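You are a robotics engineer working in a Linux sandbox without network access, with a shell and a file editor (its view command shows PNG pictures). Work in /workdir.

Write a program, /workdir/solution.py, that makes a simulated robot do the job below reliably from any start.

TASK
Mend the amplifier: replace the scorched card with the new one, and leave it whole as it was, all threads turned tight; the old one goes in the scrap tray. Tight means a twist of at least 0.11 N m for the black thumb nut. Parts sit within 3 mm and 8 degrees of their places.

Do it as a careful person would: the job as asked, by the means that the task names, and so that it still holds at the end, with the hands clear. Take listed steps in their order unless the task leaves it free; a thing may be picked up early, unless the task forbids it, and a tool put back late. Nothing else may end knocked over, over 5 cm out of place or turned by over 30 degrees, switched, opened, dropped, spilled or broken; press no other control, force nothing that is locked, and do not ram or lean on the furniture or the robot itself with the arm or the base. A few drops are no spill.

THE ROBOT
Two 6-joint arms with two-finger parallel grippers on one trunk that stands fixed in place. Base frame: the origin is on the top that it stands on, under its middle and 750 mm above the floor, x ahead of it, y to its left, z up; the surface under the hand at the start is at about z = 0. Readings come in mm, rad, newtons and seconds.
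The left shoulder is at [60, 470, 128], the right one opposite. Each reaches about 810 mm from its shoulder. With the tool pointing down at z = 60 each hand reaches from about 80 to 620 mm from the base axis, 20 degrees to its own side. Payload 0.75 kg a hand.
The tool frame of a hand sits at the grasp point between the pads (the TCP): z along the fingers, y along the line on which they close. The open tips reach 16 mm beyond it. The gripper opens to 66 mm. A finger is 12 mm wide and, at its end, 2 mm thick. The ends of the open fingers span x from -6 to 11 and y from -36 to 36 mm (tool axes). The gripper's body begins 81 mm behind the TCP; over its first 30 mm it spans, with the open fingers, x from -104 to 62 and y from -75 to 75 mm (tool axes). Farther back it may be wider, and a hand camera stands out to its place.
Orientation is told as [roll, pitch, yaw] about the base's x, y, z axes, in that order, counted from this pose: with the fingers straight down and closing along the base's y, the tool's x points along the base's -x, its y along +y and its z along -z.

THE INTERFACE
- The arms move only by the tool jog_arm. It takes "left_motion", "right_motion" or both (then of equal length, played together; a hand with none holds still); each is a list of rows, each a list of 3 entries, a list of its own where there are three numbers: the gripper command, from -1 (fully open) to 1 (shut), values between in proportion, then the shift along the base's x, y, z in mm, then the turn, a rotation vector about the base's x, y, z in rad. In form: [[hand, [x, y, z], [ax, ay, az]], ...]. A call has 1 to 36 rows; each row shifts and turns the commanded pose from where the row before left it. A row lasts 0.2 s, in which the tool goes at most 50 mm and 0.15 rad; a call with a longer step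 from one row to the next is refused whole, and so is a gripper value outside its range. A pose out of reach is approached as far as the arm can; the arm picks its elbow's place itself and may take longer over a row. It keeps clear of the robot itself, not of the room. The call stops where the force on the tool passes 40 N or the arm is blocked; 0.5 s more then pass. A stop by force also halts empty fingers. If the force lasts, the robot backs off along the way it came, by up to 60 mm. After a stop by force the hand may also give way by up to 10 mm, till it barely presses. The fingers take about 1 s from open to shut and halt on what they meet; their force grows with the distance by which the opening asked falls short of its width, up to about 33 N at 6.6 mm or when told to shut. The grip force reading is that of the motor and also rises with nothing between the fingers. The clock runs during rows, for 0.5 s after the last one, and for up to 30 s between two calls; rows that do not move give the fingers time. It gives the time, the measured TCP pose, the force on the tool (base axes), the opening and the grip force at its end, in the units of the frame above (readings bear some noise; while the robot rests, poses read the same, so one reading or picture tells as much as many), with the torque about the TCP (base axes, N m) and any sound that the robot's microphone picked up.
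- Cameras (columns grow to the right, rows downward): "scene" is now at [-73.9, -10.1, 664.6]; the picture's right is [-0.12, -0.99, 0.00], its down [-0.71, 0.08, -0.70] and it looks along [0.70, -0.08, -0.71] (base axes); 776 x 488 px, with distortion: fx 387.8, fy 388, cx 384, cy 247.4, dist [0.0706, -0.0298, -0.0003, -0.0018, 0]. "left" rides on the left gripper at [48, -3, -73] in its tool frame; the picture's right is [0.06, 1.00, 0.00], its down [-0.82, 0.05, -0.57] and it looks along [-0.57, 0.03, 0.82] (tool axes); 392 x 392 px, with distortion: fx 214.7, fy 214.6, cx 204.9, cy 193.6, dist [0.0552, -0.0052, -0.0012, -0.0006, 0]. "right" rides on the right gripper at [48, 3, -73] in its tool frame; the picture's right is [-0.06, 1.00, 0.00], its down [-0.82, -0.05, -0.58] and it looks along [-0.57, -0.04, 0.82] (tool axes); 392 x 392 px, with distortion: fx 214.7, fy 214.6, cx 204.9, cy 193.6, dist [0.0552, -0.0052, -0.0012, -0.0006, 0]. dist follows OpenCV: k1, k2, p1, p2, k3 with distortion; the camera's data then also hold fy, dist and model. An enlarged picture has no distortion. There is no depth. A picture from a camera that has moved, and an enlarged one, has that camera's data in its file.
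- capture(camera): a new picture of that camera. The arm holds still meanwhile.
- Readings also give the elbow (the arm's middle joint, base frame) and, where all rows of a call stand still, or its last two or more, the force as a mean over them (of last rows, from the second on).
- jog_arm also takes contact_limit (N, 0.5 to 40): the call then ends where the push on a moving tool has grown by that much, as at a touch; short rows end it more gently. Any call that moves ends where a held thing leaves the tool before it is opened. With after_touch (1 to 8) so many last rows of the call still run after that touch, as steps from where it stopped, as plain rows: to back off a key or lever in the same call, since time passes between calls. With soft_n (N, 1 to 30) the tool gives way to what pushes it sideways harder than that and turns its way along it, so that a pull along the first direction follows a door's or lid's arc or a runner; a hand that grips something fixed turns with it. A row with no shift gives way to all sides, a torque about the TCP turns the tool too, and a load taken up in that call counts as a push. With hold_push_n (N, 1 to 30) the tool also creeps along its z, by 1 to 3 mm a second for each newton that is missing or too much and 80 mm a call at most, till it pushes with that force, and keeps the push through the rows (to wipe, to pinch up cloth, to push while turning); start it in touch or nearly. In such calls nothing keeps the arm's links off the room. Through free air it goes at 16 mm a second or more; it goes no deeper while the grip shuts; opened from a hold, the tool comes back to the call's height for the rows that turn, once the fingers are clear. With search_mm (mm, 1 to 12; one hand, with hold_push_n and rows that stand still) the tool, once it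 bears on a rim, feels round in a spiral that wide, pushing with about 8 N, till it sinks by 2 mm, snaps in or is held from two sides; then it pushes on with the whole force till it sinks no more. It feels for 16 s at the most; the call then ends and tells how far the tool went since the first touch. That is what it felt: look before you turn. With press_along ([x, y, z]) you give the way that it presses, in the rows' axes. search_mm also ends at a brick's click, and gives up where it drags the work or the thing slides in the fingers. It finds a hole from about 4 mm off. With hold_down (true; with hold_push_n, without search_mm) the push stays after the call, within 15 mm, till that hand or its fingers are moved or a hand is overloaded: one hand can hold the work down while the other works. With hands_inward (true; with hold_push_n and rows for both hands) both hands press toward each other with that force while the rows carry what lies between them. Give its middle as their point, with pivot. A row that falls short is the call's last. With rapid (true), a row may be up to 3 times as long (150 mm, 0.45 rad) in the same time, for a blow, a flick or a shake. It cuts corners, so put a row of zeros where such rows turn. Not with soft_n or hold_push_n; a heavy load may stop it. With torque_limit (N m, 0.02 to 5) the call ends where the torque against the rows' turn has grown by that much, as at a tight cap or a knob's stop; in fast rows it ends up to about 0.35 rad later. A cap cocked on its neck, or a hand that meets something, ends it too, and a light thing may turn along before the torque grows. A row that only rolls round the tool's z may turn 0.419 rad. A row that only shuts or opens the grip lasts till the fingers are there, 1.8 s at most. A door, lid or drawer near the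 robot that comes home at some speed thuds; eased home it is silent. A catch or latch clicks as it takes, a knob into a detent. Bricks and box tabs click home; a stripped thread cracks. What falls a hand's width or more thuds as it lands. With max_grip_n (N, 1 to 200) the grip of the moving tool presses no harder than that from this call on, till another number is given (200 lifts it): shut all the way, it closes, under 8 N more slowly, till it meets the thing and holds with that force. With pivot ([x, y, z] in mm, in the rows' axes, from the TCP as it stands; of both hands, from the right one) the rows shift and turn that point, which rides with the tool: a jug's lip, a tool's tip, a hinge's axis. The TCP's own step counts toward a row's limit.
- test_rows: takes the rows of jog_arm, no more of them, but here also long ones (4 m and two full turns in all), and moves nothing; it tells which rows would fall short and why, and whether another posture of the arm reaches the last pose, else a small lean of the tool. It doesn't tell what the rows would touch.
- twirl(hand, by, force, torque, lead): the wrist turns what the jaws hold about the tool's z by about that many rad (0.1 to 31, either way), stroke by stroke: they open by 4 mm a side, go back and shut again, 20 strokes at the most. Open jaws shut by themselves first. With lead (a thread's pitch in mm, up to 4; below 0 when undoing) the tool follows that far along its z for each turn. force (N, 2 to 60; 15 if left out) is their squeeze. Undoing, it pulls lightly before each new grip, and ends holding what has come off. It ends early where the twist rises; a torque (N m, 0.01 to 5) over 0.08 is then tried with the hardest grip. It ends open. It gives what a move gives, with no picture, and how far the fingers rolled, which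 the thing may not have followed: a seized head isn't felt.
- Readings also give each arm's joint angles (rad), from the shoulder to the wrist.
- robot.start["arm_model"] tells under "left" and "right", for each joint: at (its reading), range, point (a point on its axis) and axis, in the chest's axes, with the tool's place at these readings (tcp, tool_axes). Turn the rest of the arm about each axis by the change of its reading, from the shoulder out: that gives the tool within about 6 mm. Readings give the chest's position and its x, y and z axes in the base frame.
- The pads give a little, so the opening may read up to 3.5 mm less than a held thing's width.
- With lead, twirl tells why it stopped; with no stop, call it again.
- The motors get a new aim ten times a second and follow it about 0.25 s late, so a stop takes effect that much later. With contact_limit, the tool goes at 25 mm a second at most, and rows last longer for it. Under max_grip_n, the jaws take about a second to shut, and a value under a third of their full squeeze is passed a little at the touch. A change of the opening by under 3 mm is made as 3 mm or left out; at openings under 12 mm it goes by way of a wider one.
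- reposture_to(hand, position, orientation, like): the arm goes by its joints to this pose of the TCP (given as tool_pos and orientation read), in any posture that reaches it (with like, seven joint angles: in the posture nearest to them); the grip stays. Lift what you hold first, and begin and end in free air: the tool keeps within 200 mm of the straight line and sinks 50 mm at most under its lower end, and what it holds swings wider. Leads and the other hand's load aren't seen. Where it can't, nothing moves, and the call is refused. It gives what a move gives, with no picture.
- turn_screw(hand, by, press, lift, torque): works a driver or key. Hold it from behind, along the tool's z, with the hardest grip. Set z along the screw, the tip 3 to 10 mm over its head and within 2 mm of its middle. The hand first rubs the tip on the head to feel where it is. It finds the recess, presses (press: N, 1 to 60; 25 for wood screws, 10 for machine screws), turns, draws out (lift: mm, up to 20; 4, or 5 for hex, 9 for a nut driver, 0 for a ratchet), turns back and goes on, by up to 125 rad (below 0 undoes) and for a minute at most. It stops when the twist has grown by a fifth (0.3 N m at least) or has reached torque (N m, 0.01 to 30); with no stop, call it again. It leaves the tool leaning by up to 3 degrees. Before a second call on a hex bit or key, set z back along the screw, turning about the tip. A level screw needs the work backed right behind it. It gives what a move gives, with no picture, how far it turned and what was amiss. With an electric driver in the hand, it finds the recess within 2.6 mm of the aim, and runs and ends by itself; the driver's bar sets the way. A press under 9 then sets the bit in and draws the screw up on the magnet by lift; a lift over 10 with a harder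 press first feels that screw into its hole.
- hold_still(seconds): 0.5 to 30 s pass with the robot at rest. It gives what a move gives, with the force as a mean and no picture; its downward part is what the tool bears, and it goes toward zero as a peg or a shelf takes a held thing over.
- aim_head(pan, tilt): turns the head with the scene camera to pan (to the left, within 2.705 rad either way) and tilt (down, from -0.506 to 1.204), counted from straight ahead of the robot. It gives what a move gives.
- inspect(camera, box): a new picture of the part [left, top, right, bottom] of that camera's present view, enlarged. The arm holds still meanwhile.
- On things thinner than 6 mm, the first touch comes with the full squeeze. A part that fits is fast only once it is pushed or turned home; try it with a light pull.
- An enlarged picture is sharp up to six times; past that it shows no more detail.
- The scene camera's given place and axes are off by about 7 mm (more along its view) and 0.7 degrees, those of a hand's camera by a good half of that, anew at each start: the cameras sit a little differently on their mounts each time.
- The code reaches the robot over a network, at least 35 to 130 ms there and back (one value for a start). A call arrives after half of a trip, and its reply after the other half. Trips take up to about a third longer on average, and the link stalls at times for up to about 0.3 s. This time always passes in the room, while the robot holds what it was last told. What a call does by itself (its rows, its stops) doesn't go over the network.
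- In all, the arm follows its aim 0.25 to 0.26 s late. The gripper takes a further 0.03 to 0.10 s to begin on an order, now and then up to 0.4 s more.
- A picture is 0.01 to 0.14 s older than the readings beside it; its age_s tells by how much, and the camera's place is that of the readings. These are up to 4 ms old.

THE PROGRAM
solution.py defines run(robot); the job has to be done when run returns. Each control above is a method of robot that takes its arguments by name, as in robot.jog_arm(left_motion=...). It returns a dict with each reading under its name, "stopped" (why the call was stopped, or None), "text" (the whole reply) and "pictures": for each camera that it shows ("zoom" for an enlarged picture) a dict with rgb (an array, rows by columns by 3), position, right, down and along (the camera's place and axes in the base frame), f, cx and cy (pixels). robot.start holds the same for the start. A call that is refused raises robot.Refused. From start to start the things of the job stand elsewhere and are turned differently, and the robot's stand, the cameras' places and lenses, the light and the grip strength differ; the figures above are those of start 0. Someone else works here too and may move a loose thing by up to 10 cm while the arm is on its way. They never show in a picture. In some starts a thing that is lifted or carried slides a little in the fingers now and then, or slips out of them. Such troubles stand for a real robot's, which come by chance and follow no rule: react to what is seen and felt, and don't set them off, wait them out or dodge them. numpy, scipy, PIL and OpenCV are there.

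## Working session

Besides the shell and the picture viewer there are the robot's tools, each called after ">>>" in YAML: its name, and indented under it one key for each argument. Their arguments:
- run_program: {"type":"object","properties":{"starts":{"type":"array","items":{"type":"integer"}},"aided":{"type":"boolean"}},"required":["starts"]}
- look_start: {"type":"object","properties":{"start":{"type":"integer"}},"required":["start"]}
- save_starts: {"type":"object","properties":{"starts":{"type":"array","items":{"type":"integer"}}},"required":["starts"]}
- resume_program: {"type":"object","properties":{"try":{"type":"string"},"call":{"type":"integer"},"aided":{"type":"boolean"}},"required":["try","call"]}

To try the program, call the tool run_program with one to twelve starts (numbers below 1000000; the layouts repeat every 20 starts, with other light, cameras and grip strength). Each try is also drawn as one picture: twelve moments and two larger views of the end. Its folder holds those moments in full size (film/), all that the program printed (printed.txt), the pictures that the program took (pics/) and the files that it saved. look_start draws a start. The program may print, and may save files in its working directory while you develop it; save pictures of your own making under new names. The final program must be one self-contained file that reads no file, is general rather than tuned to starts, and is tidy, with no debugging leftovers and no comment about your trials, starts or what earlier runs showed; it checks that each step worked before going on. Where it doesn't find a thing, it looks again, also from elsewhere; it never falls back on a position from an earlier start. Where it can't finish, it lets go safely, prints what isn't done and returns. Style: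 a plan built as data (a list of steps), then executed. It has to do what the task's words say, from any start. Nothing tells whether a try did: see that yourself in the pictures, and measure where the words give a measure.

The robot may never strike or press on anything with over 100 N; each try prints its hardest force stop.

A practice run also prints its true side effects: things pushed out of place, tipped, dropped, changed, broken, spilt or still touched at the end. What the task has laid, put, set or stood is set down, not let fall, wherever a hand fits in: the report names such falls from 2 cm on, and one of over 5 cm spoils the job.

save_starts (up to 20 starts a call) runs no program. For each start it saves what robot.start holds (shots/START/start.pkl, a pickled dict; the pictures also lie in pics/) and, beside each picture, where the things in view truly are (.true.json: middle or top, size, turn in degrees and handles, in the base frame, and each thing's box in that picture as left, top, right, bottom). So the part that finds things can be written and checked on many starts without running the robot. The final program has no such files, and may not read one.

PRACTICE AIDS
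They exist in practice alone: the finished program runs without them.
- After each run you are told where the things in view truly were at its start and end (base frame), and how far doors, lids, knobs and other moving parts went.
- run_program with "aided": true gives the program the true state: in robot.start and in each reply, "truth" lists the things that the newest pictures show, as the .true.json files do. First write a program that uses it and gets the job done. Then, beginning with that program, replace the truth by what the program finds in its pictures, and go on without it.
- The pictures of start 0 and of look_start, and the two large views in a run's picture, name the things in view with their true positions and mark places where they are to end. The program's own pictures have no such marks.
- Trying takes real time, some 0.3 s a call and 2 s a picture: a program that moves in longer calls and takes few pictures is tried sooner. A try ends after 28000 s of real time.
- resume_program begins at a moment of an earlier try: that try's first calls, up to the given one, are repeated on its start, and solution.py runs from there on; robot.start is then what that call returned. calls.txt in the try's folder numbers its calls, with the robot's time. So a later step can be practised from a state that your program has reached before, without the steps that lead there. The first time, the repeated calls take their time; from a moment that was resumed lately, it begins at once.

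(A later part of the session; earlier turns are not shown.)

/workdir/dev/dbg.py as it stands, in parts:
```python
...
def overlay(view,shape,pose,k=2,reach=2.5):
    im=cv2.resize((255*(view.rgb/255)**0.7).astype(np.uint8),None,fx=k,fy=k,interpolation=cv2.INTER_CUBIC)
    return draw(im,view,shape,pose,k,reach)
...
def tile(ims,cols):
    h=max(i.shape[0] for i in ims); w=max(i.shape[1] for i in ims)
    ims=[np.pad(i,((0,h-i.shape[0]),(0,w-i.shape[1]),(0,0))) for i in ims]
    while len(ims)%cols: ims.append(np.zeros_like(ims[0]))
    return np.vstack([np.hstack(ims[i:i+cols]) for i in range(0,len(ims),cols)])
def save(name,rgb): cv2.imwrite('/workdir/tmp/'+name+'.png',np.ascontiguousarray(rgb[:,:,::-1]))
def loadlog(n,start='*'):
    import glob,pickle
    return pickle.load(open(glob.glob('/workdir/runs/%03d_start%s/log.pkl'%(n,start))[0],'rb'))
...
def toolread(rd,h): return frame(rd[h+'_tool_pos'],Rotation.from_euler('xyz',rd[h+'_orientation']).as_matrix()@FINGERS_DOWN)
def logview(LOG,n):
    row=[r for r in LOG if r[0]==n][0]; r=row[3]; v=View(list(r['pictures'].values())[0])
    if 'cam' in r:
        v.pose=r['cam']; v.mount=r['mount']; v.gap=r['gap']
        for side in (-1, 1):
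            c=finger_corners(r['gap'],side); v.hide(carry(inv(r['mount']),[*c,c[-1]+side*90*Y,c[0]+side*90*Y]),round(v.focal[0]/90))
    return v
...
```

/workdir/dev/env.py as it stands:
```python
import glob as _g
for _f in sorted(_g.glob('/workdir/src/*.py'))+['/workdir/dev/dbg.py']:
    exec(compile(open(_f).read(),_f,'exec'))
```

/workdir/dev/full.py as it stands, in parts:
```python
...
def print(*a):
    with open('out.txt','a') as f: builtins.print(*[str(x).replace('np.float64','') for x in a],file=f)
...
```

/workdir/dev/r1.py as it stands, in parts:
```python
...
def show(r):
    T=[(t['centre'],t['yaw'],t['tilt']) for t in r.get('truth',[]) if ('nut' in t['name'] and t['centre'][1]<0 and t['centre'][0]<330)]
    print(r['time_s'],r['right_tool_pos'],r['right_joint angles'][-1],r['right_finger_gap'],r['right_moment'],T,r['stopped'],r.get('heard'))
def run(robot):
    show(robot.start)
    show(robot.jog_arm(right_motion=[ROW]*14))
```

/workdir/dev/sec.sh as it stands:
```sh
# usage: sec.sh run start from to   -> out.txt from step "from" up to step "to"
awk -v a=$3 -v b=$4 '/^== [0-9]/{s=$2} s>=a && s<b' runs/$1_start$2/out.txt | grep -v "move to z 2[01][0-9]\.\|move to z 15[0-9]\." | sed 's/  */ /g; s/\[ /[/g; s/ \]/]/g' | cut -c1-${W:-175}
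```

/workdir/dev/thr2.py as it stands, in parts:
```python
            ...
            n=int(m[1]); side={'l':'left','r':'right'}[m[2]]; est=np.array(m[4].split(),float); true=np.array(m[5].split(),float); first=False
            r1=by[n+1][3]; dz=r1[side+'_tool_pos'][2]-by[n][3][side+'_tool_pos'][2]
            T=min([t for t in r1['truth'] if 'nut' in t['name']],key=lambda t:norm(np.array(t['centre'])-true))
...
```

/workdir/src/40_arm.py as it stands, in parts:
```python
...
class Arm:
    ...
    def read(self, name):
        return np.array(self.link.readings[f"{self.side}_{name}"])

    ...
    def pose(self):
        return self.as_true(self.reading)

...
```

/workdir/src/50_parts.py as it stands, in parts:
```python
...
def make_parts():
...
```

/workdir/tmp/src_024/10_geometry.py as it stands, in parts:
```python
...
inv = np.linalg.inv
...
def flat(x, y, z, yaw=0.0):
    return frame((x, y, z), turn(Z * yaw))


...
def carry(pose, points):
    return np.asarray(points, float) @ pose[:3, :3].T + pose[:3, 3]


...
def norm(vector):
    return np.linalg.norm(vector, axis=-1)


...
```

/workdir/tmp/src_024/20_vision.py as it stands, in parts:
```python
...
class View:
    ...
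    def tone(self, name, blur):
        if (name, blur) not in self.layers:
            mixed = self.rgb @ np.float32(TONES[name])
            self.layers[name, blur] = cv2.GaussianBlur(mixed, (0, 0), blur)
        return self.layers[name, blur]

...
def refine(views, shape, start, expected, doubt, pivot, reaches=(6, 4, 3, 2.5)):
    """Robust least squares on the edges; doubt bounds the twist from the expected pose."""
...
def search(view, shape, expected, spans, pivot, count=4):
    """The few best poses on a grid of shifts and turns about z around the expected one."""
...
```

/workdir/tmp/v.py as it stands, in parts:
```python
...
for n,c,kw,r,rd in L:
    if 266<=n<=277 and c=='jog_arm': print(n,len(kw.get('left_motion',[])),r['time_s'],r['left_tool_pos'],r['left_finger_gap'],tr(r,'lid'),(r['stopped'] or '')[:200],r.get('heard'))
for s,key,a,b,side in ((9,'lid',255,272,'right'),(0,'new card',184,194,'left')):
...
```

```bash
cd /workdir && cat > /tmp/a.py <<'EOF'
exec(open('/workdir/dev/env.py').read())
st,L=loadlog(25,23); P=make_parts(); look=P['bar'].look
ims=[]
for n in (230,):
    v=logview(L,n); near=flat(285,-171.5,4.8,0)
    blob=np.array(look.blob,float); e=inv(v.pose)@near
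    starts=search(v,look.shape,e,(30,30,0,np.pi/2),blob,3)
    f=max((refine([v],look.shape,s,s,(5,5,2.5,.01,.01,.1),blob) for s in starts),key=lambda f:f.score)
    print(f.matched,f.share,(v.pose@f.pose)[:3,3],v.focal)
    im=overlay(v,look.shape,f.pose,5); ims.append(im[200:1400,700:1250])
    y=v.tone('yellow',0.5); y=np.clip((y+10)*3,0,255).astype(np.uint8); y=cv2.resize(np.dstack([y]*3),None,fx=5,fy=5,interpolation=cv2.INTER_CUBIC); ims.append(y[200:1400,700:1250])
    print(v.rgb[150,175:215].astype(int).T); print(v.rgb[70,175:205].astype(int).T)
save('a',tile(ims,2))
EOF
python3 /tmp/a.py; grep -h "bar [0-9]" runs/02[45]*/out.txt | awk '{print $2,$4}' | sort | awk '{a[$1]=a[$1]" "$2} END{for(k in a)print k,a[k]}'
```

```text
53.84096095719818 0.40179821609849387 [ 285.12 -170.66    6.06] [341.1 341.1]
[[212 210 203 195 191 188 215 255 255 255 255 255 255 255 253 255 255 254 255 255 255 255 255 255 255 255 255 255 255 255 240 175 136 134 135 141 146 153 160 174]
 [204 202 194 186 180 176 203 249 255 255 255 255 255 255 254 255 255 254 255 255 255 255 255 255 255 255 255 255 255 247 221 154 121 123 126 133 138 146 153 168]
 [203 200 190 180 171 154 157 184 192 212 226 230 230 230 230 231 232 231 230 229 230 229 229 229 228 228 225 210 173 141 125  97  98 116 122 129 135 143 149 164]]
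[[254 254 255 255 255 255 255 254 158 102 105 108 108 112 117 125 130 139 198 255 255 255 255 255 255 254 255 255 238 185]
 [253 253 255 255 255 254 255 239 136  80  86  90  93  98 103 110 112 120 183 254 255 255 255 255 255 254 253 255 226 172]
 [230 231 232 235 235 232 229 200  96  47  62  73  79  84  90  95  93  91 148 223 233 236 237 238 238 237 234 235 202 154]]
put_aside:bar  0.70 0.77 0.82 0.83 0.83 0.84 0.84 0.85 0.86 0.86 0.87 0.87 0.87 0.88 0.88 0.89 0.89 0.89 0.89 0.89 0.90 0.90
gauge:bar  0.61 0.64 0.65 0.66 0.67 0.72 0.75 0.79 0.80 0.81 0.81 0.81 0.81 0.81 0.82 0.82 0.82 0.82 0.82 0.82 0.83 0.83 0.83 0.83 0.83 0.84 0.84 0.84 0.84 0.84 0.84 0.84 0.85 0.85 0.85 0.85 0.85 0.86 0.86 0.87
check_seat:bar  0.69 0.71 0.71 0.72 0.76 0.80 0.81 0.81 0.81 0.82 0.83 0.83 0.83 0.83 0.83 0.84 0.84 0.85 0.85 0.85
pick_up:bar  0.80 0.80 0.80 0.81 0.81 0.82 0.83 0.83 0.84 0.84 0.84 0.85 0.86 0.86 0.86 0.87 0.87 0.87 0.87 0.88 0.88 0.88 0.88 0.88 0.88 0.88 0.88 0.89 0.89 0.89 0.89 0.89 0.89 0.89 0.89 0.89 0.90 0.90 0.90 0.92
```

View /workdir/tmp/a.png

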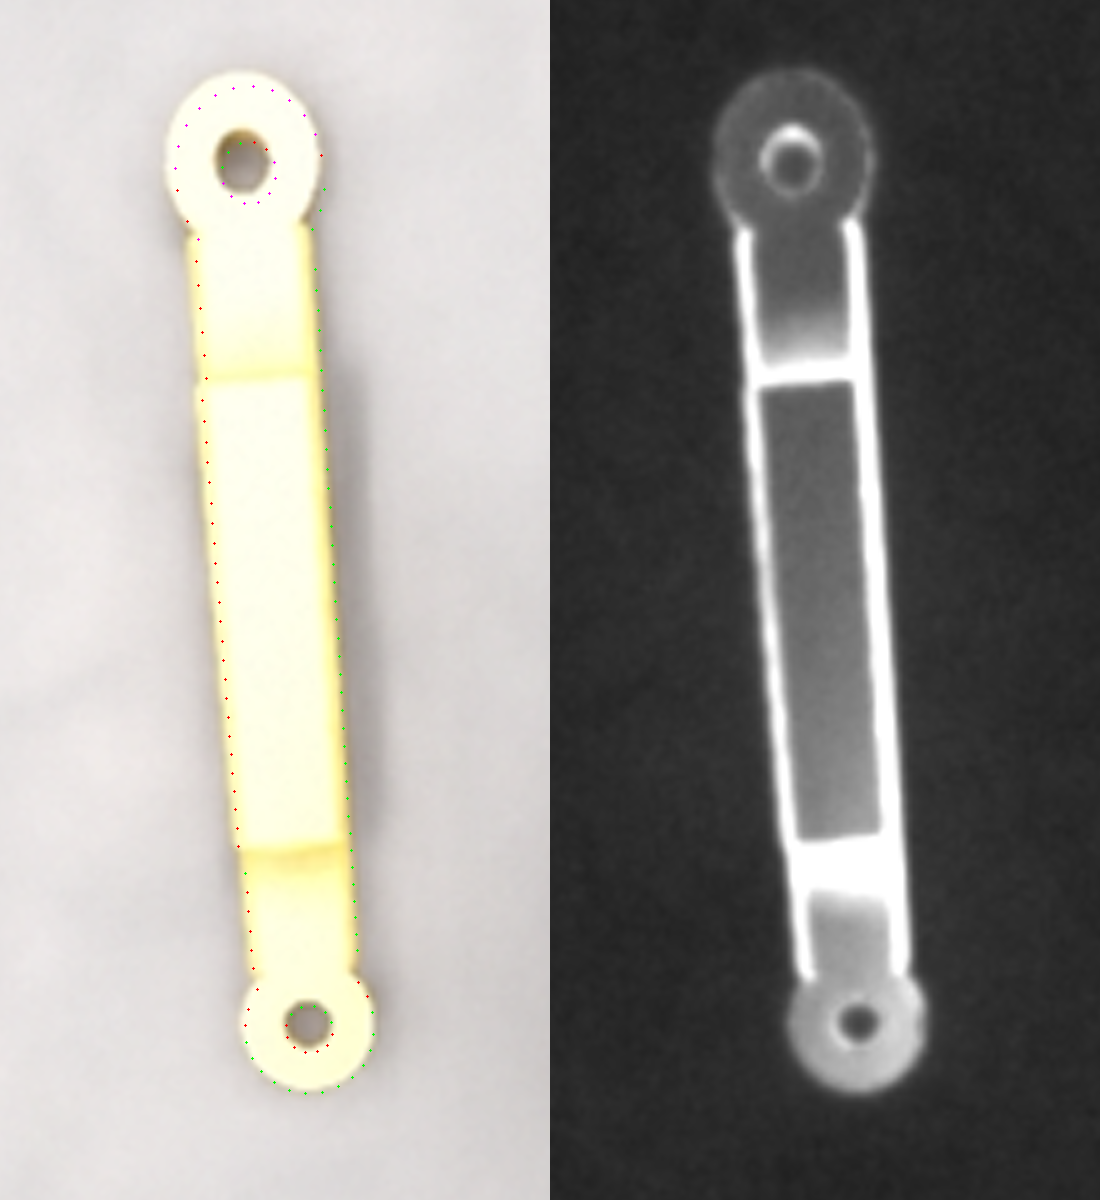

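```bash
cd /workdir && cat > dev/slide.py <<'EOF'
# true pose of the held thing in the read tool frame, call by call: jumps = slides
import sys,glob
exec(open('/workdir/dev/env.py').read())
for run in map(int,sys.argv[1:]):
  for d in sorted(glob.glob('/workdir/runs/%03d_start*'%run)):
    st,L=pickle.load(open(d+'/log.pkl','rb')); out=[]
    for side in ('left','right'):
        last=None
        for n,c,kw,r,rd in L:
            if c!='jog_arm' or 'truth' not in r: continue
            T=toolread(rd,side); gap=rd[side+'_finger_gap']; gf=rd[side+'_grip_force']
            th=[t for t in r['truth'] if 'centre' in t and any(k in t['name'] for k in('nut','lid','card','bar')) and norm(np.array(t['centre'])-T[:3,3])<32]
            if gf<10 or gap<5 or not th: last=None; continue
            t=min(th,key=lambda t:norm(np.array(t['centre'])-T[:3,3])); p=carry(inv(T),t['centre'])
            if last is not None and last[0]==t['name'] and abs(p[2]-last[1][2])>2.6: out.append('%d %s dz%.0f'%(n,t['name'].split()[-1],p[2]-last[1][2]))
            last=(t['name'],p)
    print(d.split('/')[-1],' | '.join(out))
EOF
python3 dev/slide.py 24 25; cat > dev/margin.py <<'EOF'
import sys,glob,re,collections
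import numpy as np
S=collections.defaultdict(list)
for run in map(int,sys.argv[1:]):
  for d in sorted(glob.glob('/workdir/runs/%03d_start*'%run)):
    last={}
    for line in open(d+'/out.txt'):
        m=re.match(r'(\d+)\s+([a-z_]+(?::[a-z ]+?)?) (\d+) (\d\.\d\d) \[',line)
        if m:
            k=re.sub(r'(front|rear) (left|right) ','',m[2]); key=(k,m[1]); last[key]=max(last.get(key,(0,0)),(float(m[4]),int(m[3])))
        m=re.match(r'(\d+)\s+recognise (\w+) (\d+)/(\d\.\d\d)',line)
        if m and '[(array' in line: last[('recognise '+m[2],m[1])]=(float(m[4]),int(m[3]))
    for (k,n),v in last.items(): S[k].append((*v,d.split('/')[-1][1:].replace('_start','/')+':'+n))
for k,v in sorted(S.items()):
    v.sort(); print('%-24s n=%3d med %.2f minN %d low:'%(k,len(v),v[len(v)//2][0],min(x[1] for x in v)),' '.join('%.2f(%s)'%(x[0],x[2]) for x in v[:5]))
EOF
python3 dev/margin.py 25
```

```text
024_start0 37 nut dz3 | 174 card dz4
024_start1 99 nut dz4
024_start10 207 card dz-4
024_start11 215 card dz3
024_start14 321 nut dz-3 | 181 card dz5 | 183 card dz-3 | 221 card dz3 | 555 nut dz4 | 559 nut dz-4 | 628 nut dz3 | 632 nut dz-4 | 729 nut dz3
024_start15 205 card dz3
024_start2 
024_start4 359 nut dz4
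024_start6 
024_start7 200 card dz-3 | 397 nut dz3
024_start8 203 card dz-3
024_start9 201 card dz5 | 174 card dz-5 | 176 card dz3
025_start21 507 nut dz-4
025_start22 82 nut dz3 | 109 nut dz3 | 215 card dz-4 | 574 nut dz-3
025_start23 199 card dz4 | 143 bar dz-3 | 174 card dz-5
025_start25 
025_start29 200 card dz6 | 175 card dz-4 | 177 card dz3
025_start32 126 lid dz5 | 127 lid dz-4 | 203 card dz3
025_start33 132 lid dz3 | 180 card dz4
025_start34 100 nut dz3 | 103 nut dz-3 | 104 nut dz5
025_start36 199 card dz4 | 212 card dz6
025_start37 481 nut dz4
025_start38 230 card dz4 | 271 card dz6
025_start39 
calibrate                n= 24 med 0.92 minN 85 low: 0.83(25/37:14) 0.84(25/32:14) 0.86(25/32:8) 0.88(25/21:14) 0.89(25/34:14)
check_seat:bar           n= 10 med 0.83 minN 93 low: 0.71(25/33:273) 0.71(25/25:285) 0.76(25/21:268) 0.81(25/22:272) 0.82(25/38:320)
check_seat:lid           n= 10 med 0.92 minN 135 low: 0.90(25/38:348) 0.91(25/33:305) 0.92(25/29:277) 0.92(25/36:287) 0.92(25/25:314)
check_seat:new card      n= 11 med 0.78 minN 133 low: 0.73(25/21:236) 0.75(25/23:227) 0.77(25/25:259) 0.77(25/38:295) 0.77(25/33:240)
check_seat:nut           n= 40 med 0.69 minN 27 low: 0.56(25/36:339) 0.59(25/29:333) 0.59(25/37:358) 0.61(25/21:523) 0.62(25/25:366)
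fix                      n=521 med 0.80 minN 101 low: 0.47(25/23:136) 0.54(25/23:138) 0.54(25/25:141) 0.59(25/34:241) 0.59(25/34:214)
gauge:bar                n= 20 med 0.83 minN 69 low: 0.65(25/33:258) 0.67(25/25:277) 0.75(25/21:252) 0.79(25/21:247) 0.81(25/32:253)
gauge:lid                n= 20 med 0.92 minN 100 low: 0.91(25/22:291) 0.92(25/32:283) 0.92(25/32:285) 0.92(25/33:289) 0.92(25/36:279)
gauge:lying card         n= 22 med 0.86 minN 142 low: 0.74(25/39:214) 0.75(25/38:258) 0.76(25/38:256) 0.78(25/36:200) 0.79(25/39:212)
gauge:new card           n= 22 med 0.75 minN 101 low: 0.64(25/25:237) 0.66(25/21:218) 0.70(25/33:218) 0.71(25/37:219) 0.71(25/38:269)
gauge:nut                n= 85 med 0.77 minN 21 low: 0.62(25/25:499) 0.63(25/21:481) 0.65(25/33:484) 0.65(25/21:419) 0.66(25/36:452)
hand_over:new card       n= 22 med 0.84 minN 142 low: 0.78(25/25:231) 0.80(25/38:261) 0.81(25/25:229) 0.81(25/36:205) 0.81(25/29:206)
pick_up:bar              n= 20 med 0.88 minN 106 low: 0.80(25/33:245) 0.81(25/25:264) 0.82(25/33:247) 0.83(25/21:241) 0.84(25/21:243)
pick_up:lid              n= 20 med 0.93 minN 123 low: 0.92(25/32:277) 0.92(25/36:273) 0.92(25/33:285) 0.92(25/22:284) 0.92(25/33:283)
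pick_up:lying card       n= 23 med 0.83 minN 15 low: 0.06(25/25:201) 0.75(25/32:196) 0.76(25/32:198) 0.76(25/36:192) 0.78(25/39:205)
pick_up:nut              n= 80 med 0.76 minN 34 low: 0.70(25/33:312) 0.71(25/21:411) 0.71(25/33:310) 0.71(25/36:397) 0.71(25/36:399)
put_aside:bar            n= 12 med 0.87 minN 92 low: 0.70(25/23:147) 0.82(25/21:149) 0.83(25/25:152) 0.84(25/33:152) 0.85(25/34:145)
put_aside:lid            n= 12 med 0.94 minN 140 low: 0.92(25/32:130) 0.93(25/25:137) 0.93(25/33:136) 0.93(25/21:132) 0.93(25/37:129)
put_aside:nut            n= 48 med 0.76 minN 35 low: 0.72(25/22:70) 0.72(25/33:41) 0.72(25/36:90) 0.73(25/21:65) 0.73(25/29:88)
recognise blue           n= 22 med 0.92 minN 305 low: 0.88(25/37:5) 0.88(25/34:5) 0.88(25/21:5) 0.88(25/25:5) 0.88(25/32:5)
recognise dark           n= 40 med 0.87 minN 30 low: 0.63(25/29:336) 0.67(25/33:360) 0.67(25/36:342) 0.67(25/38:405) 0.71(25/37:361)
recognise red            n= 22 med 0.92 minN 82 low: 0.73(25/25:184) 0.73(25/38:231) 0.74(25/29:176) 0.75(25/37:182) 0.76(25/32:179)
recognise striped        n= 24 med 0.74 minN 129 low: 0.63(25/25:214) 0.65(25/33:196) 0.66(25/22:188) 0.68(25/39:201) 0.70(25/25:216)
recognise yellow         n= 25 med 0.80 minN 74 low: 0.56(25/33:243) 0.57(25/25:262) 0.67(25/23:252) 0.69(25/23:432) 0.72(25/23:297)
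relocate                 n= 22 med 0.80 minN 420 low: 0.78(25/36:495) 0.78(25/23:317) 0.78(25/23:362) 0.78(25/23:407) 0.78(25/23:452)
scrap:scrap tray         n= 11 med 0.97 minN 85 low: 0.95(25/38:235) 0.97(25/21:185) 0.97(25/37:186) 0.97(25/22:179) 0.97(25/32:183)
```

```bash
cd /workdir && for d in runs/024_* runs/025_*; do r=${d#runs/}; s=${r#*_start}; n=${r%%_*}; a=$(bash dev/sec.sh $n $s 13 14 | grep " push [0-9]" | tail -1 | awk '{print $3}'); b=$(bash dev/sec.sh $n $s 15 16 | grep " push -" | tail -1 | awk '{print $3}'); c=$(bash dev/sec.sh $n $s 15 16 | grep -c "SOUND snap"); echo -n "$s: pull $a push $b snap $c | "; done; echo; cat > /tmp/a.py <<'EOF'
exec(open('/workdir/dev/env.py').read())
st,L=loadlog(25,34)
for n,c,kw,r,rd in L:
    if 170<=n<=180: print(n,c,list(kw)[:1],rd['left_tool_pos'],rd['left_force'],rd['right_tool_pos'],rd['time_s'])
st,L=loadlog(25,21)
k=0
for (n0,c0,kw0,r0,rd0),(n,c,kw,r,rd) in zip(L,L[1:]):
    if r.get('stopped') and k<6:
        k+=1; o='left' if 'right_motion' in kw else 'right'; print(n,o,np.subtract(rd[o+'_tool_pos'],rd0[o+'_tool_pos']),rd0[o+'_force'],rd[o+'_force'])
EOF
python3 /tmp/a.py; W=150 bash dev/sec.sh 025 38 15 16 | tail -24
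```

```text
0: pull 15 push -13 snap 1 | 1: pull 11 push -13 snap 1 | 10: pull 23 push -11 snap 1 | 11: pull 15 push -9 snap 1 | 14: pull 21 push -5 snap 1 | 15: pull 17 push -9 snap 1 | 2: pull  push  snap 0 | 4: pull 23 push -15 snap 1 | 6: pull  push  snap 0 | 7: pull 21 push -11 snap 1 | 8: pull 17 push -7 snap 1 | 9: pull 13 push -9 snap 1 | 21: pull 19 push -7 snap 1 | 22: pull 11 push -13 snap 1 | 23: pull 15 push -5 snap 1 | 25: pull 23 push -13 snap 1 | 29: pull 23 push -9 snap 1 | 32: pull 21 push -9 snap 1 | 33: pull 15 push -11 snap 1 | 34: pull 23 push  snap 0 | 36: pull 15 push -13 snap 1 | 37: pull 29 push -13 snap 1 | 38: pull 25 push -13 snap 1 | 39: pull 21 push -11 snap 1 | 
170 jog_arm ['right_motion'] [339.9, 130.5, 59.6] [1.9, -3.0, 29.0] [338.0, 42.4, 52.1] 405.7
171 jog_arm ['right_motion'] [339.9, 130.5, 59.6] [1.5, -2.8, 29.8] [338.0, 42.9, 53.6] 406.6
172 jog_arm ['right_motion'] [340.2, 130.3, 59.8] [0.6, -0.9, 1.3] [342.1, 51.0, 70.1] 407.6
173 jog_arm ['right_motion'] [340.2, 130.2, 59.8] [-0.3, -1.4, 0.7] [340.9, 49.1, 66.3] 408.7
174 jog_arm ['right_motion'] [340.2, 130.2, 59.7] [0.7, -0.6, 2.2] [338.6, 39.2, 80.8] 410.3
175 jog_arm ['right_motion'] [340.2, 130.3, 59.7] [0.6, -0.1, 0.3] [335.9, 36.0, 137.0] 412.1
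176 jog_arm ['right_motion'] [340.1, 130.2, 59.7] [1.2, -0.9, 1.4] [212.5, -437.6, 175.9] 416.7
177 reposture_to ['hand'] [340.1, 130.2, 59.7] [0.6, -0.9, 1.3] [214.2, -437.2, 185.2] 417.6
178 jog_arm ['left_motion'] [354.6, 115.7, 90.8] [0.7, -0.5, -4.5] [214.7, -436.9, 185.7] 419.1
179 jog_arm ['left_motion'] [367.9, 116.4, 145.5] [2.5, -3.4, -4.3] [214.9, -436.9, 186.0] 420.7
180 jog_arm ['left_motion'] [385.2, 101.3, 193.6] [1.3, -0.7, -4.8] [215.1, -436.9, 186.2] 421.9
345 right [0. 0. 0.] [0.0, 0.5, 0.7] [-0.7, -0.1, -0.4]
347 right [0. 0. 0.] [0.6, 0.5, 0.1] [0.3, 0.1, 0.1]
396 right [0. 0. 0.] [-0.7, -0.3, -0.7] [0.2, -1.0, -0.1]
398 right [0. 0. 0.] [-0.2, 1.0, -0.1] [0.0, 0.6, -0.4]
458 left [0. 0. 0.] [0.2, -1.1, -0.4] [0.5, 0.9, -1.3]
460 left [0. 0. 0.] [-1.2, -0.4, 0.3] [0.0, -0.9, -0.2]
256 gauge:lying card 145 0.76 [-0. 0.5 0.4 -0. 0.4 0.]
256 gauge:lying card 88 0.46 [0.3 -0.5 0.2 0.1 -0.5 0.1]
258 gauge:lying card 142 0.75 [0. 0. 0.1 -0.3 0.1 0.1]
258 gauge:lying card 100 0.52 [0.2 0. -0.2 0.5 -0.1 0.1]
261 hand_over:new card 146 0.80 [-7.7 -0.9 -3.5 -0.7 -0.8 0.8]
263 hand_over:new card 148 0.81 [-0.1 1.2 -0. 0.3 -1.1 0.1]
265 settle 1.2 r [200.5 -10.3 143.] q6 0.26 gap 43.8 F [0.7 2.1 -3.6]
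266 grip r [200. -10.4 143.4] q6 0.26 gap 16.8 F [-4.2 -5.4 -0.4] est [198. 18.7 117.3] true [194. 3. 135.] y0 t47
269 gauge:new card 111 0.71 [-0.6 1.1 0.1 -0.1 -0. 0.2]
272 fix 189 0.84 [1.2 -0.1 -0.1 0.1 0.2 -0.3]
274 fix 144 0.78 [-0.5 0.2 0.1 0. 0.1 0.6]
275 gauge:new card 117 0.75 [-0. -0. -0.1 -0.3 0.3 -0.1]
277 fix 131 0.81 [-0.2 0.1 -0.2 0.1 0.2 0.1]
284 settle 1.6 r [343.8 -4.7 61.9] q6 2.42 gap 16.8 F [0. 1.7 -0.4] est [343.9 -1.4 22.8] true [338. -7. 41.] y-89 t0
285 move to z 52.1 r [342.8 -4. 58.1] q6 2.41 gap 16.8 F [-1. -3.6 7.8] est [342.8 -0.3 19.] true [337. -7. 38.] y-89 t0
286 push -6 amp [([332.0, 20.0, 40.0], 0)] r [343.3 -5.8 52.8] q6 2.41 gap 16.8 F [-0.3 -0.2 6.6] est [343.1 -2.4 13.7] true [338. -8. 32.] y-90 t0
287 rub r [343.5 -6. 52.7] q6 2.41 gap 16.8 F [3.4 4.2 6.5] est [343.3 -2.3 13.6] true [338. -8. 32.] y-90 t0
288 push -5 amp [([332.0, 20.0, 40.0], 0)] r [343.5 -5.9 52.5] q6 2.41 gap 16.8 F [5.3 6.5 12.3] est [343.3 -2. 13.5] true [338. -8. 32.] y-90 t1
289 push -7 amp [([332.0, 20.0, 40.0], 0)] r [343.5 -6. 52.5] q6 2.40 gap 16.8 F [3.6 4.9 13.2] est [343.2 -1.9 13.5] true [338. -8. 32.] y-90 t1
290 push -9 amp [([332.0, 20.0, 40.0], 0)] r [343.3 -5.7 52.1] q6 2.40 gap 16.8 F [4. 5. 18.] est [343. -1.4 13.1] true [338. -8. 32.] y-90 t1
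291 push -11 amp [([332.0, 20.0, 40.0], 0)] r [343.3 -5.7 52.1] q6 2.40 gap 16.8 F [-2.2 -2.8 17.6] est [343. -1.4 13.1] true [338. -8. 32.] y-90 t1
292 SOUND snap
292 push -13 amp [([332.0, 20.0, 40.0], 0)] r [343.1 -5.3 51.4] q6 2.40 gap 16.8 F [2.9 3.7 20.] est [342.8 -0.9 12.4] true [338. -8. 31.] y-90 t0
295 check_seat:new card 140 0.77 [-0.1 -0.5 0.5 0.2 -0.3 -0.8]
```

```bash
cd /workdir && wc -l src/* && cat src/00_head* src/10_geometry* src/20_vision*
```

```text
   11 src/00_head.py
   88 src/10_geometry.py
  254 src/20_vision.py
  118 src/30_shapes.py
   66 src/35_finding.py
  335 src/40_arm.py
   79 src/50_parts.py
  577 src/60_job.py
   52 src/70_plan.py
 1580 total
"""Replaces the scorched card of the bench amplifier. Units are mm, rad, N and N m."""

import itertools
from dataclasses import dataclass
from functools import cached_property
from typing import NamedTuple

import cv2
import numpy as np
from scipy.spatial.transform import Rotation

# ------------------------------------------------------------------ geometry

inv = np.linalg.inv
X, Y, Z = np.eye(3)
FINGERS_DOWN = np.diag([-1.0, 1.0, -1.0])


def turn(vector):
    """Rotation matrix of a rotation vector."""
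    return cv2.Rodrigues(np.asarray(vector, float))[0]


def turn_of(matrix):
    """Rotation vector of a rotation matrix or pose."""
    return Rotation.from_matrix(matrix[:3, :3]).as_rotvec()


def frame(position=(0, 0, 0), axes=None):
    pose = np.eye(4)
    pose[:3, 3] = position
    if axes is not None:
        pose[:3, :3] = axes
    return pose


def flat(x, y, z, yaw=0.0):
    return frame((x, y, z), turn(Z * yaw))


def shifted(pose, shift):
    return frame(pose[:3, 3] + shift, pose[:3, :3])


def at_height(pose, z):
    return shifted(pose, Z * (z - pose[2, 3]))


def backed(tool, way):
    """The tool pose drawn back along its fingers."""
    return tool @ frame((0, 0, -way))


def spin(vector):
    return frame(axes=turn(vector))


def carry(pose, points):
    return np.asarray(points, float) @ pose[:3, :3].T + pose[:3, 3]


def yaw_of(pose):
    return np.arctan2(pose[1, 0] - pose[0, 1], pose[0, 0] + pose[1, 1])


def lean_of(pose):
    return np.arccos(np.clip(pose[2, 2], -1, 1))


def wrap(angle, period=2 * np.pi):
    return (angle + period / 2) % period - period / 2


def norm(vector):
    return np.linalg.norm(vector, axis=-1)


def pointing_down(position, yaw=0.0, pitch=0.0):
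    """Tool pose with the fingers down, turned by yaw and leant about their closing line."""
    return frame(position, turn(Z * yaw) @ turn(Y * pitch) @ FINGERS_DOWN)


def heading(tool):
    """The yaw of pointing_down() that is nearest to a tool pose."""
    return yaw_of(tool[:3, :3] @ FINGERS_DOWN)


def nudged(pose, twist, pivot=(0, 0, 0)):
    """The pose shifted and turned in its own axes, about a point of its own."""
    axes = turn(twist[3:])
    return pose @ frame(twist[:3] + pivot - axes @ pivot, axes)


def difference(pose, other, pivot=(0, 0, 0)):
    """The twist by which nudged() makes the other pose of this one."""
    step = inv(pose) @ other
    return np.r_[carry(step, pivot) - pivot, turn_of(step)]


# -------------------------------------------------------------------- vision

TONES = {"light": (1 / 3, 1 / 3, 1 / 3), "dark": (-1 / 3, -1 / 3, -1 / 3), "blue": (-1, 0, 1),
         "yellow": (0.5, 0.5, -1), "green": (-1, 1.3, -0.6), "red": (1, -1.5, 0.5),
         "either": (1 / 3, 1 / 3, 1 / 3)}     # for edges that may be lighter on either side


def sample(image, pixels):
    pixels = pixels.astype(np.float32)
    return cv2.remap(image, pixels[..., 0], pixels[..., 1], cv2.INTER_LINEAR,
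                     borderMode=cv2.BORDER_REPLICATE)


class View:
    """A picture with its lens, and the parts of it that the fingers hide."""

    def __init__(self, picture):
        self.rgb = picture["rgb"].astype(np.float32)
        self.focal = np.array([picture["f"], picture.get("fy", picture["f"])])
        self.centre = np.array([picture["cx"], picture["cy"]])
        self.dist = np.array(picture.get("dist", np.zeros(5)), float)
        axes = np.stack([picture["right"], picture["down"], picture["along"]], 1)
        self.pose = frame(picture["position"], Rotation.from_matrix(axes).as_matrix())
        self.hidden = np.ones(self.rgb.shape[:2], np.float32)
        self.hidden[3:-3, 3:-3] = 0
        self.solids = []
        self.layers = {}

    def project(self, points):
        """Pixels of points that are given in the camera's frame."""
        depth = np.maximum(points[..., 2], 1.0)
        x, y = points[..., 0] / depth, points[..., 1] / depth
        k1, k2, p1, p2, k3 = self.dist
        r = np.minimum(x * x + y * y, 1.9)
        gain = 1 + r * (k1 + r * (k2 + r * k3))
        bent = np.stack([x * gain + 2 * p1 * x * y + p2 * (r + 2 * x * x),
                         y * gain + p1 * (r + 2 * y * y) + 2 * p2 * x * y], -1)
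        return np.clip(bent * self.focal + self.centre, -9000, 9000)

    def box_around(self, point, radius):
        """The part of the picture that shows a ball, given in the camera's frame."""
        size = np.array(self.rgb.shape[1::-1])
        half = np.clip(radius * self.focal[0] / max(point[2], 1), 35, size.min() / 2)
        middle = np.clip(self.project(point), half, size - half)
        return [*(middle - half), *(middle + half)]

    def hide(self, outline, margin):
        """Masks a polygon that is given in the camera's frame."""
        pixels = np.round(self.project(outline)).astype(np.int32)
        cv2.fillPoly(self.hidden, [pixels], 1)
        cv2.polylines(self.hidden, [pixels], True, 1, 2 * margin + 1)

    def tone(self, name, blur):
        if (name, blur) not in self.layers:
            mixed = self.rgb @ np.float32(TONES[name])
            self.layers[name, blur] = cv2.GaussianBlur(mixed, (0, 0), blur)
        return self.layers[name, blur]

    def slopes(self, name, blur):
        """Gradient of a tone, relative to the brightness around it."""
        if (name, blur, "slopes") not in self.layers:
            scale = (1 - self.hidden) * blur / 8 / (self.tone("light", 2 * blur) + 30)
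            self.layers[name, blur, "slopes"] = np.dstack(
                [cv2.Sobel(self.tone(name, blur), cv2.CV_32F, *way) * scale
                 for way in ((1, 0), (0, 1))])
        return self.layers[name, blur, "slopes"]


class Shape:
    """The edges that a thing shows and the boxes with which it hides others."""

    def __init__(self):
        self.rows, self.boxes = [], []

    def line(self, a, b, side, tone, facing=(0, 0, 0), step=3.0, trim=0.8):
        """An edge from a to b; the tone is stronger toward side; seen only from facing."""
        a, b = np.array(a, float), np.array(b, float)
        length = norm(b - a)
        count = max(1, round(length / step))
        for s in np.linspace(trim, length - trim, count) if count > 1 else [length / 2]:
            self.rows.append(([*(a + (b - a) * s / length), *((b - a) / length), *side, *facing],
                              tone))
        return self

    def outline(self, corners, top, tone, sign=1, bottom=None, **spacing):
        """A level anticlockwise polygon; with a bottom, the silhouette of that prism."""
        for a, b in zip(corners, np.roll(corners, -1, 0)):
            out = np.array([b[1] - a[1], a[0] - b[0], 0]) / norm(np.subtract(b, a))
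            if bottom is None:
                self.line((*a, top), (*b, top), -sign * out, tone, Z, **spacing)
            else:
                self.line((*a, top), (*b, top), -sign * out, tone, -out, **spacing)
                self.line((*a, bottom), (*b, bottom), -sign * out, tone, out, **spacing)
        return self

    def solid(self, low, high):
        self.boxes.append((np.array(low, float), np.array(high, float)))
        return self

    def plus(self, other, pose=np.eye(4)):
        """A new shape: this one and another at a pose that keeps the axes parallel."""
        both = Shape()
        both.rows = self.rows + [
            ([*carry(pose, row[:3]), *(np.reshape(row[3:], (3, 3)) @ pose[:3, :3].T).ravel()], tone)
            for row, tone in other.rows]
        ends = [carry(pose, box) for box in other.boxes]
        both.boxes = self.boxes + [(e.min(0), e.max(0)) for e in ends]
        return both

    @cached_property
    def arrays(self):
        table = np.array([row for row, _ in self.rows])
        return (*np.split(table, 4, 1), np.array([tone for _, tone in self.rows]))


def oblong(x, y, half_x, half_y):
    return [(x - half_x, y - half_y), (x + half_x, y - half_y),
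            (x + half_x, y + half_y), (x - half_x, y + half_y)]


def circle(x, y, radius, count=24):
    angles = np.arange(count) * 2 * np.pi / count
    return np.c_[x + radius * np.cos(angles), y + radius * np.sin(angles)] * 1.0


def blocked(eye, points, boxes):
    """Which points a box hides from the eye."""
    ray = eye - points
    ray = np.where(abs(ray) < 1e-6, 1e-6, ray)
    hit = np.zeros(len(points), bool)
    for low, high in boxes:
        a, b = (low - points) / ray, (high - points) / ray
        enter = np.maximum(np.minimum(a, b).max(1), 0)
        leave = np.minimum(np.maximum(a, b).min(1), 1)
        hit |= (leave - enter) * norm(ray) > 0.7
    return hit


def seen_edges(view, shape, pose):
    """Edge points that face the camera, with their tones, pixels and normals in the picture."""
    points, along, side, facing, tones = shape.arrays
    eye = inv(pose)[:3, 3]
    keep = (np.sum((eye - points) * facing, 1) >= 0) & (carry(pose, points)[:, 2] > 25)
    keep[keep] = ~blocked(eye, points[keep], shape.boxes)
    for place, boxes in view.solids:
        theirs = inv(place)
        keep[keep] = ~blocked(theirs[:3, 3], carry(theirs @ pose, points[keep]), boxes)
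    points, along, side, tones = points[keep], along[keep], side[keep], tones[keep]
    pixels, ahead, beside = (view.project(carry(pose, points + 0.3 * d)) for d in (0, along, side))
    normals = (ahead - pixels)[:, ::-1] * [-1, 1]
    normals /= norm(normals)[:, None] + 1e-9
    normals *= np.sign(np.sum((beside - pixels) * normals, 1))[:, None]
    return points, tones, pixels, normals


def find_edges(view, shape, pose, reach):
    """For each visible edge point, the best matching edge in the picture within reach."""
    points, tones, pixels, normals = seen_edges(view, shape, pose)
    if len(points):
        clear = sample(view.hidden, pixels[:, None])[:, 0] < 0.01
        points, tones, pixels, normals = points[clear], tones[clear], pixels[clear], normals[clear]
    if not len(points):
        return points, pixels, normals, np.zeros(0)
    steps = np.arange(-reach - 1, reach + 1.01, 0.5)
    probes = pixels[:, None] + steps[:, None] * normals[:, None]
    profile = np.zeros(probes.shape[:2])
    for tone in set(tones):
        profile[tones == tone] = sample(view.tone(tone, 0.8), probes[tones == tone])
    level = sample(view.tone("light", 3.0), pixels[:, None]) + 30
    rise = (profile[:, 4:] - profile[:, :-4]) / level * (sample(view.hidden, probes[:, 2:-2]) < 0.5)
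    rise[tones == "either"] = abs(rise[tones == "either"])
    steps = steps[2:-2]
    peak = (rise[:, 1:-1] >= rise[:, :-2]) & (rise[:, 1:-1] >= rise[:, 2:])
    merit = np.sqrt(np.maximum(rise[:, 1:-1], 0)) * peak * np.exp(-(steps[1:-1] / reach) ** 2)
    at, row = merit.argmax(1) + 1, np.arange(len(points))
    a, b, c = rise[row, at - 1], rise[row, at], rise[row, at + 1]
    offset = steps[at] + 0.25 * np.clip((a - c) / np.minimum(a - 2 * b + c, -1e-6), -2, 2)
    trust = np.clip((b - 0.03) / 0.06, 0, 1) * (merit.max(1) > 0)
    return points, pixels + offset[:, None] * normals, normals, trust


class Fit(NamedTuple):
    pose: np.ndarray      # of the shape, in the camera's frame
    matched: float        # edge points that lie on an edge of the picture
    share: float          # their share of the visible ones

    @property
    def score(self):
        return self.matched * self.share


def refine(views, shape, start, expected, doubt, pivot, reaches=(6, 4, 3, 2.5)):
    """Robust least squares on the edges; doubt bounds the twist from the expected pose."""
    pose, stiffness = start, np.diag(1 / np.square(doubt))
    for reach in reaches:
        found = [(view, *find_edges(view, shape, pose, reach * np.sqrt(view.focal[0] / 215)))
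                 for view in views]
        for _ in range(3):
            matrix, vector = stiffness.copy(), -stiffness @ difference(expected, pose, pivot)
            matched = visible = 0
            for view, points, targets, normals, trust in found:
                local = carry(pose, points)
                pixels = view.project(local)
                miss = np.sum((targets - pixels) * normals, 1)
                slope = np.stack([np.sum((view.project(local + 0.01 * axis) - pixels) * normals, 1)
                                  for axis in pose[:3, :3].T], 1) * 100
                rows = np.c_[slope, np.cross(points - pivot, slope)]
                grain = np.sqrt(view.focal[0] / 215)
                weight = trust / (1 + (miss / (0.3 * reach * grain)) ** 2) ** 2
                matrix += rows.T @ (rows * weight[:, None]) / (0.7 * grain) ** 2
                vector += rows.T @ (weight * miss) / (0.7 * grain) ** 2
                matched, visible = matched + weight.sum(), visible + len(points)
            pose = nudged(pose, np.linalg.solve(matrix, vector), pivot)
    return Fit(pose, matched, matched / max(visible, 1))


def search(view, shape, expected, spans, pivot, count=4):
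    """The few best poses on a grid of shifts and turns about z around the expected one."""
    pixel = norm(carry(expected, pivot)) / view.focal[0]
    blur = float(np.clip(np.round(max(spans[:2]) / pixel / 14), 1.5, 6))
    size = np.median(norm(shape.arrays[0][:, :2] - pivot[:2])) + 1
    step = 1.3 * blur * pixel
    xs, ys, zs, yaws = (np.linspace(-span, span, 2 * round(span / pitch) + 1) * (span >= pitch / 2)
                        for span, pitch in zip(spans, (step, step, 2.5 * step, step / size)))
    shifts = np.stack(np.meshgrid(xs, ys, zs), -1).reshape(-1, 3)
    scores = np.zeros((len(yaws), len(shifts)))
    for score, yaw in zip(scores, yaws):
        pose = nudged(expected, np.array([0, 0, 0, 0, 0, yaw]), pivot)
        points, tones, pixels, normals = seen_edges(view, shape, pose)
        near = np.flatnonzero(norm(pixels - view.rgb.shape[1::-1] / np.float32(2))
                              < view.rgb.shape[1] * 0.75 + max(spans[:2]) / pixel)
        near = near[::len(near) // 250 + 1]
        for tone in set(tones[near]):
            k = near[tones[near] == tone]
            probes = view.project(carry(pose, points[k])[:, None] + shifts @ expected[:3, :3].T)
            rise = np.sum(sample(view.slopes(tone, blur), probes) * normals[k, None], -1)
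            score += np.clip(abs(rise) if tone == "either" else rise, -0.03, 0.06).sum(0)
    best = []
    for _ in range(count):
        i, j = np.unravel_index(scores.argmax(), scores.shape)
        best.append(nudged(expected, np.r_[shifts[j], 0, 0, yaws[i]], pivot))
        scores[np.hypot(norm(shifts - shifts[j]), (yaws[:, None] - yaws[i]) * size) < 3 * step] = -99
    return best


def locate(views, shape, expected, doubt, pivot=(0, 0, 0), count=3):
    """The pose of a shape in the camera's frame, sought within twice the doubt."""
    pivot, doubt = np.array(pivot, float), np.array(doubt, float)
    starts = search(views[0], shape, expected, 2 * doubt[[0, 1, 2, 5]], pivot, count)
    fits = [refine(views, shape, start, expected, doubt, pivot) for start in starts]
    return max(fits, key=lambda fit: fit.score
               - np.sum((difference(expected, fit.pose, pivot) / doubt) ** 2) / 2)
```

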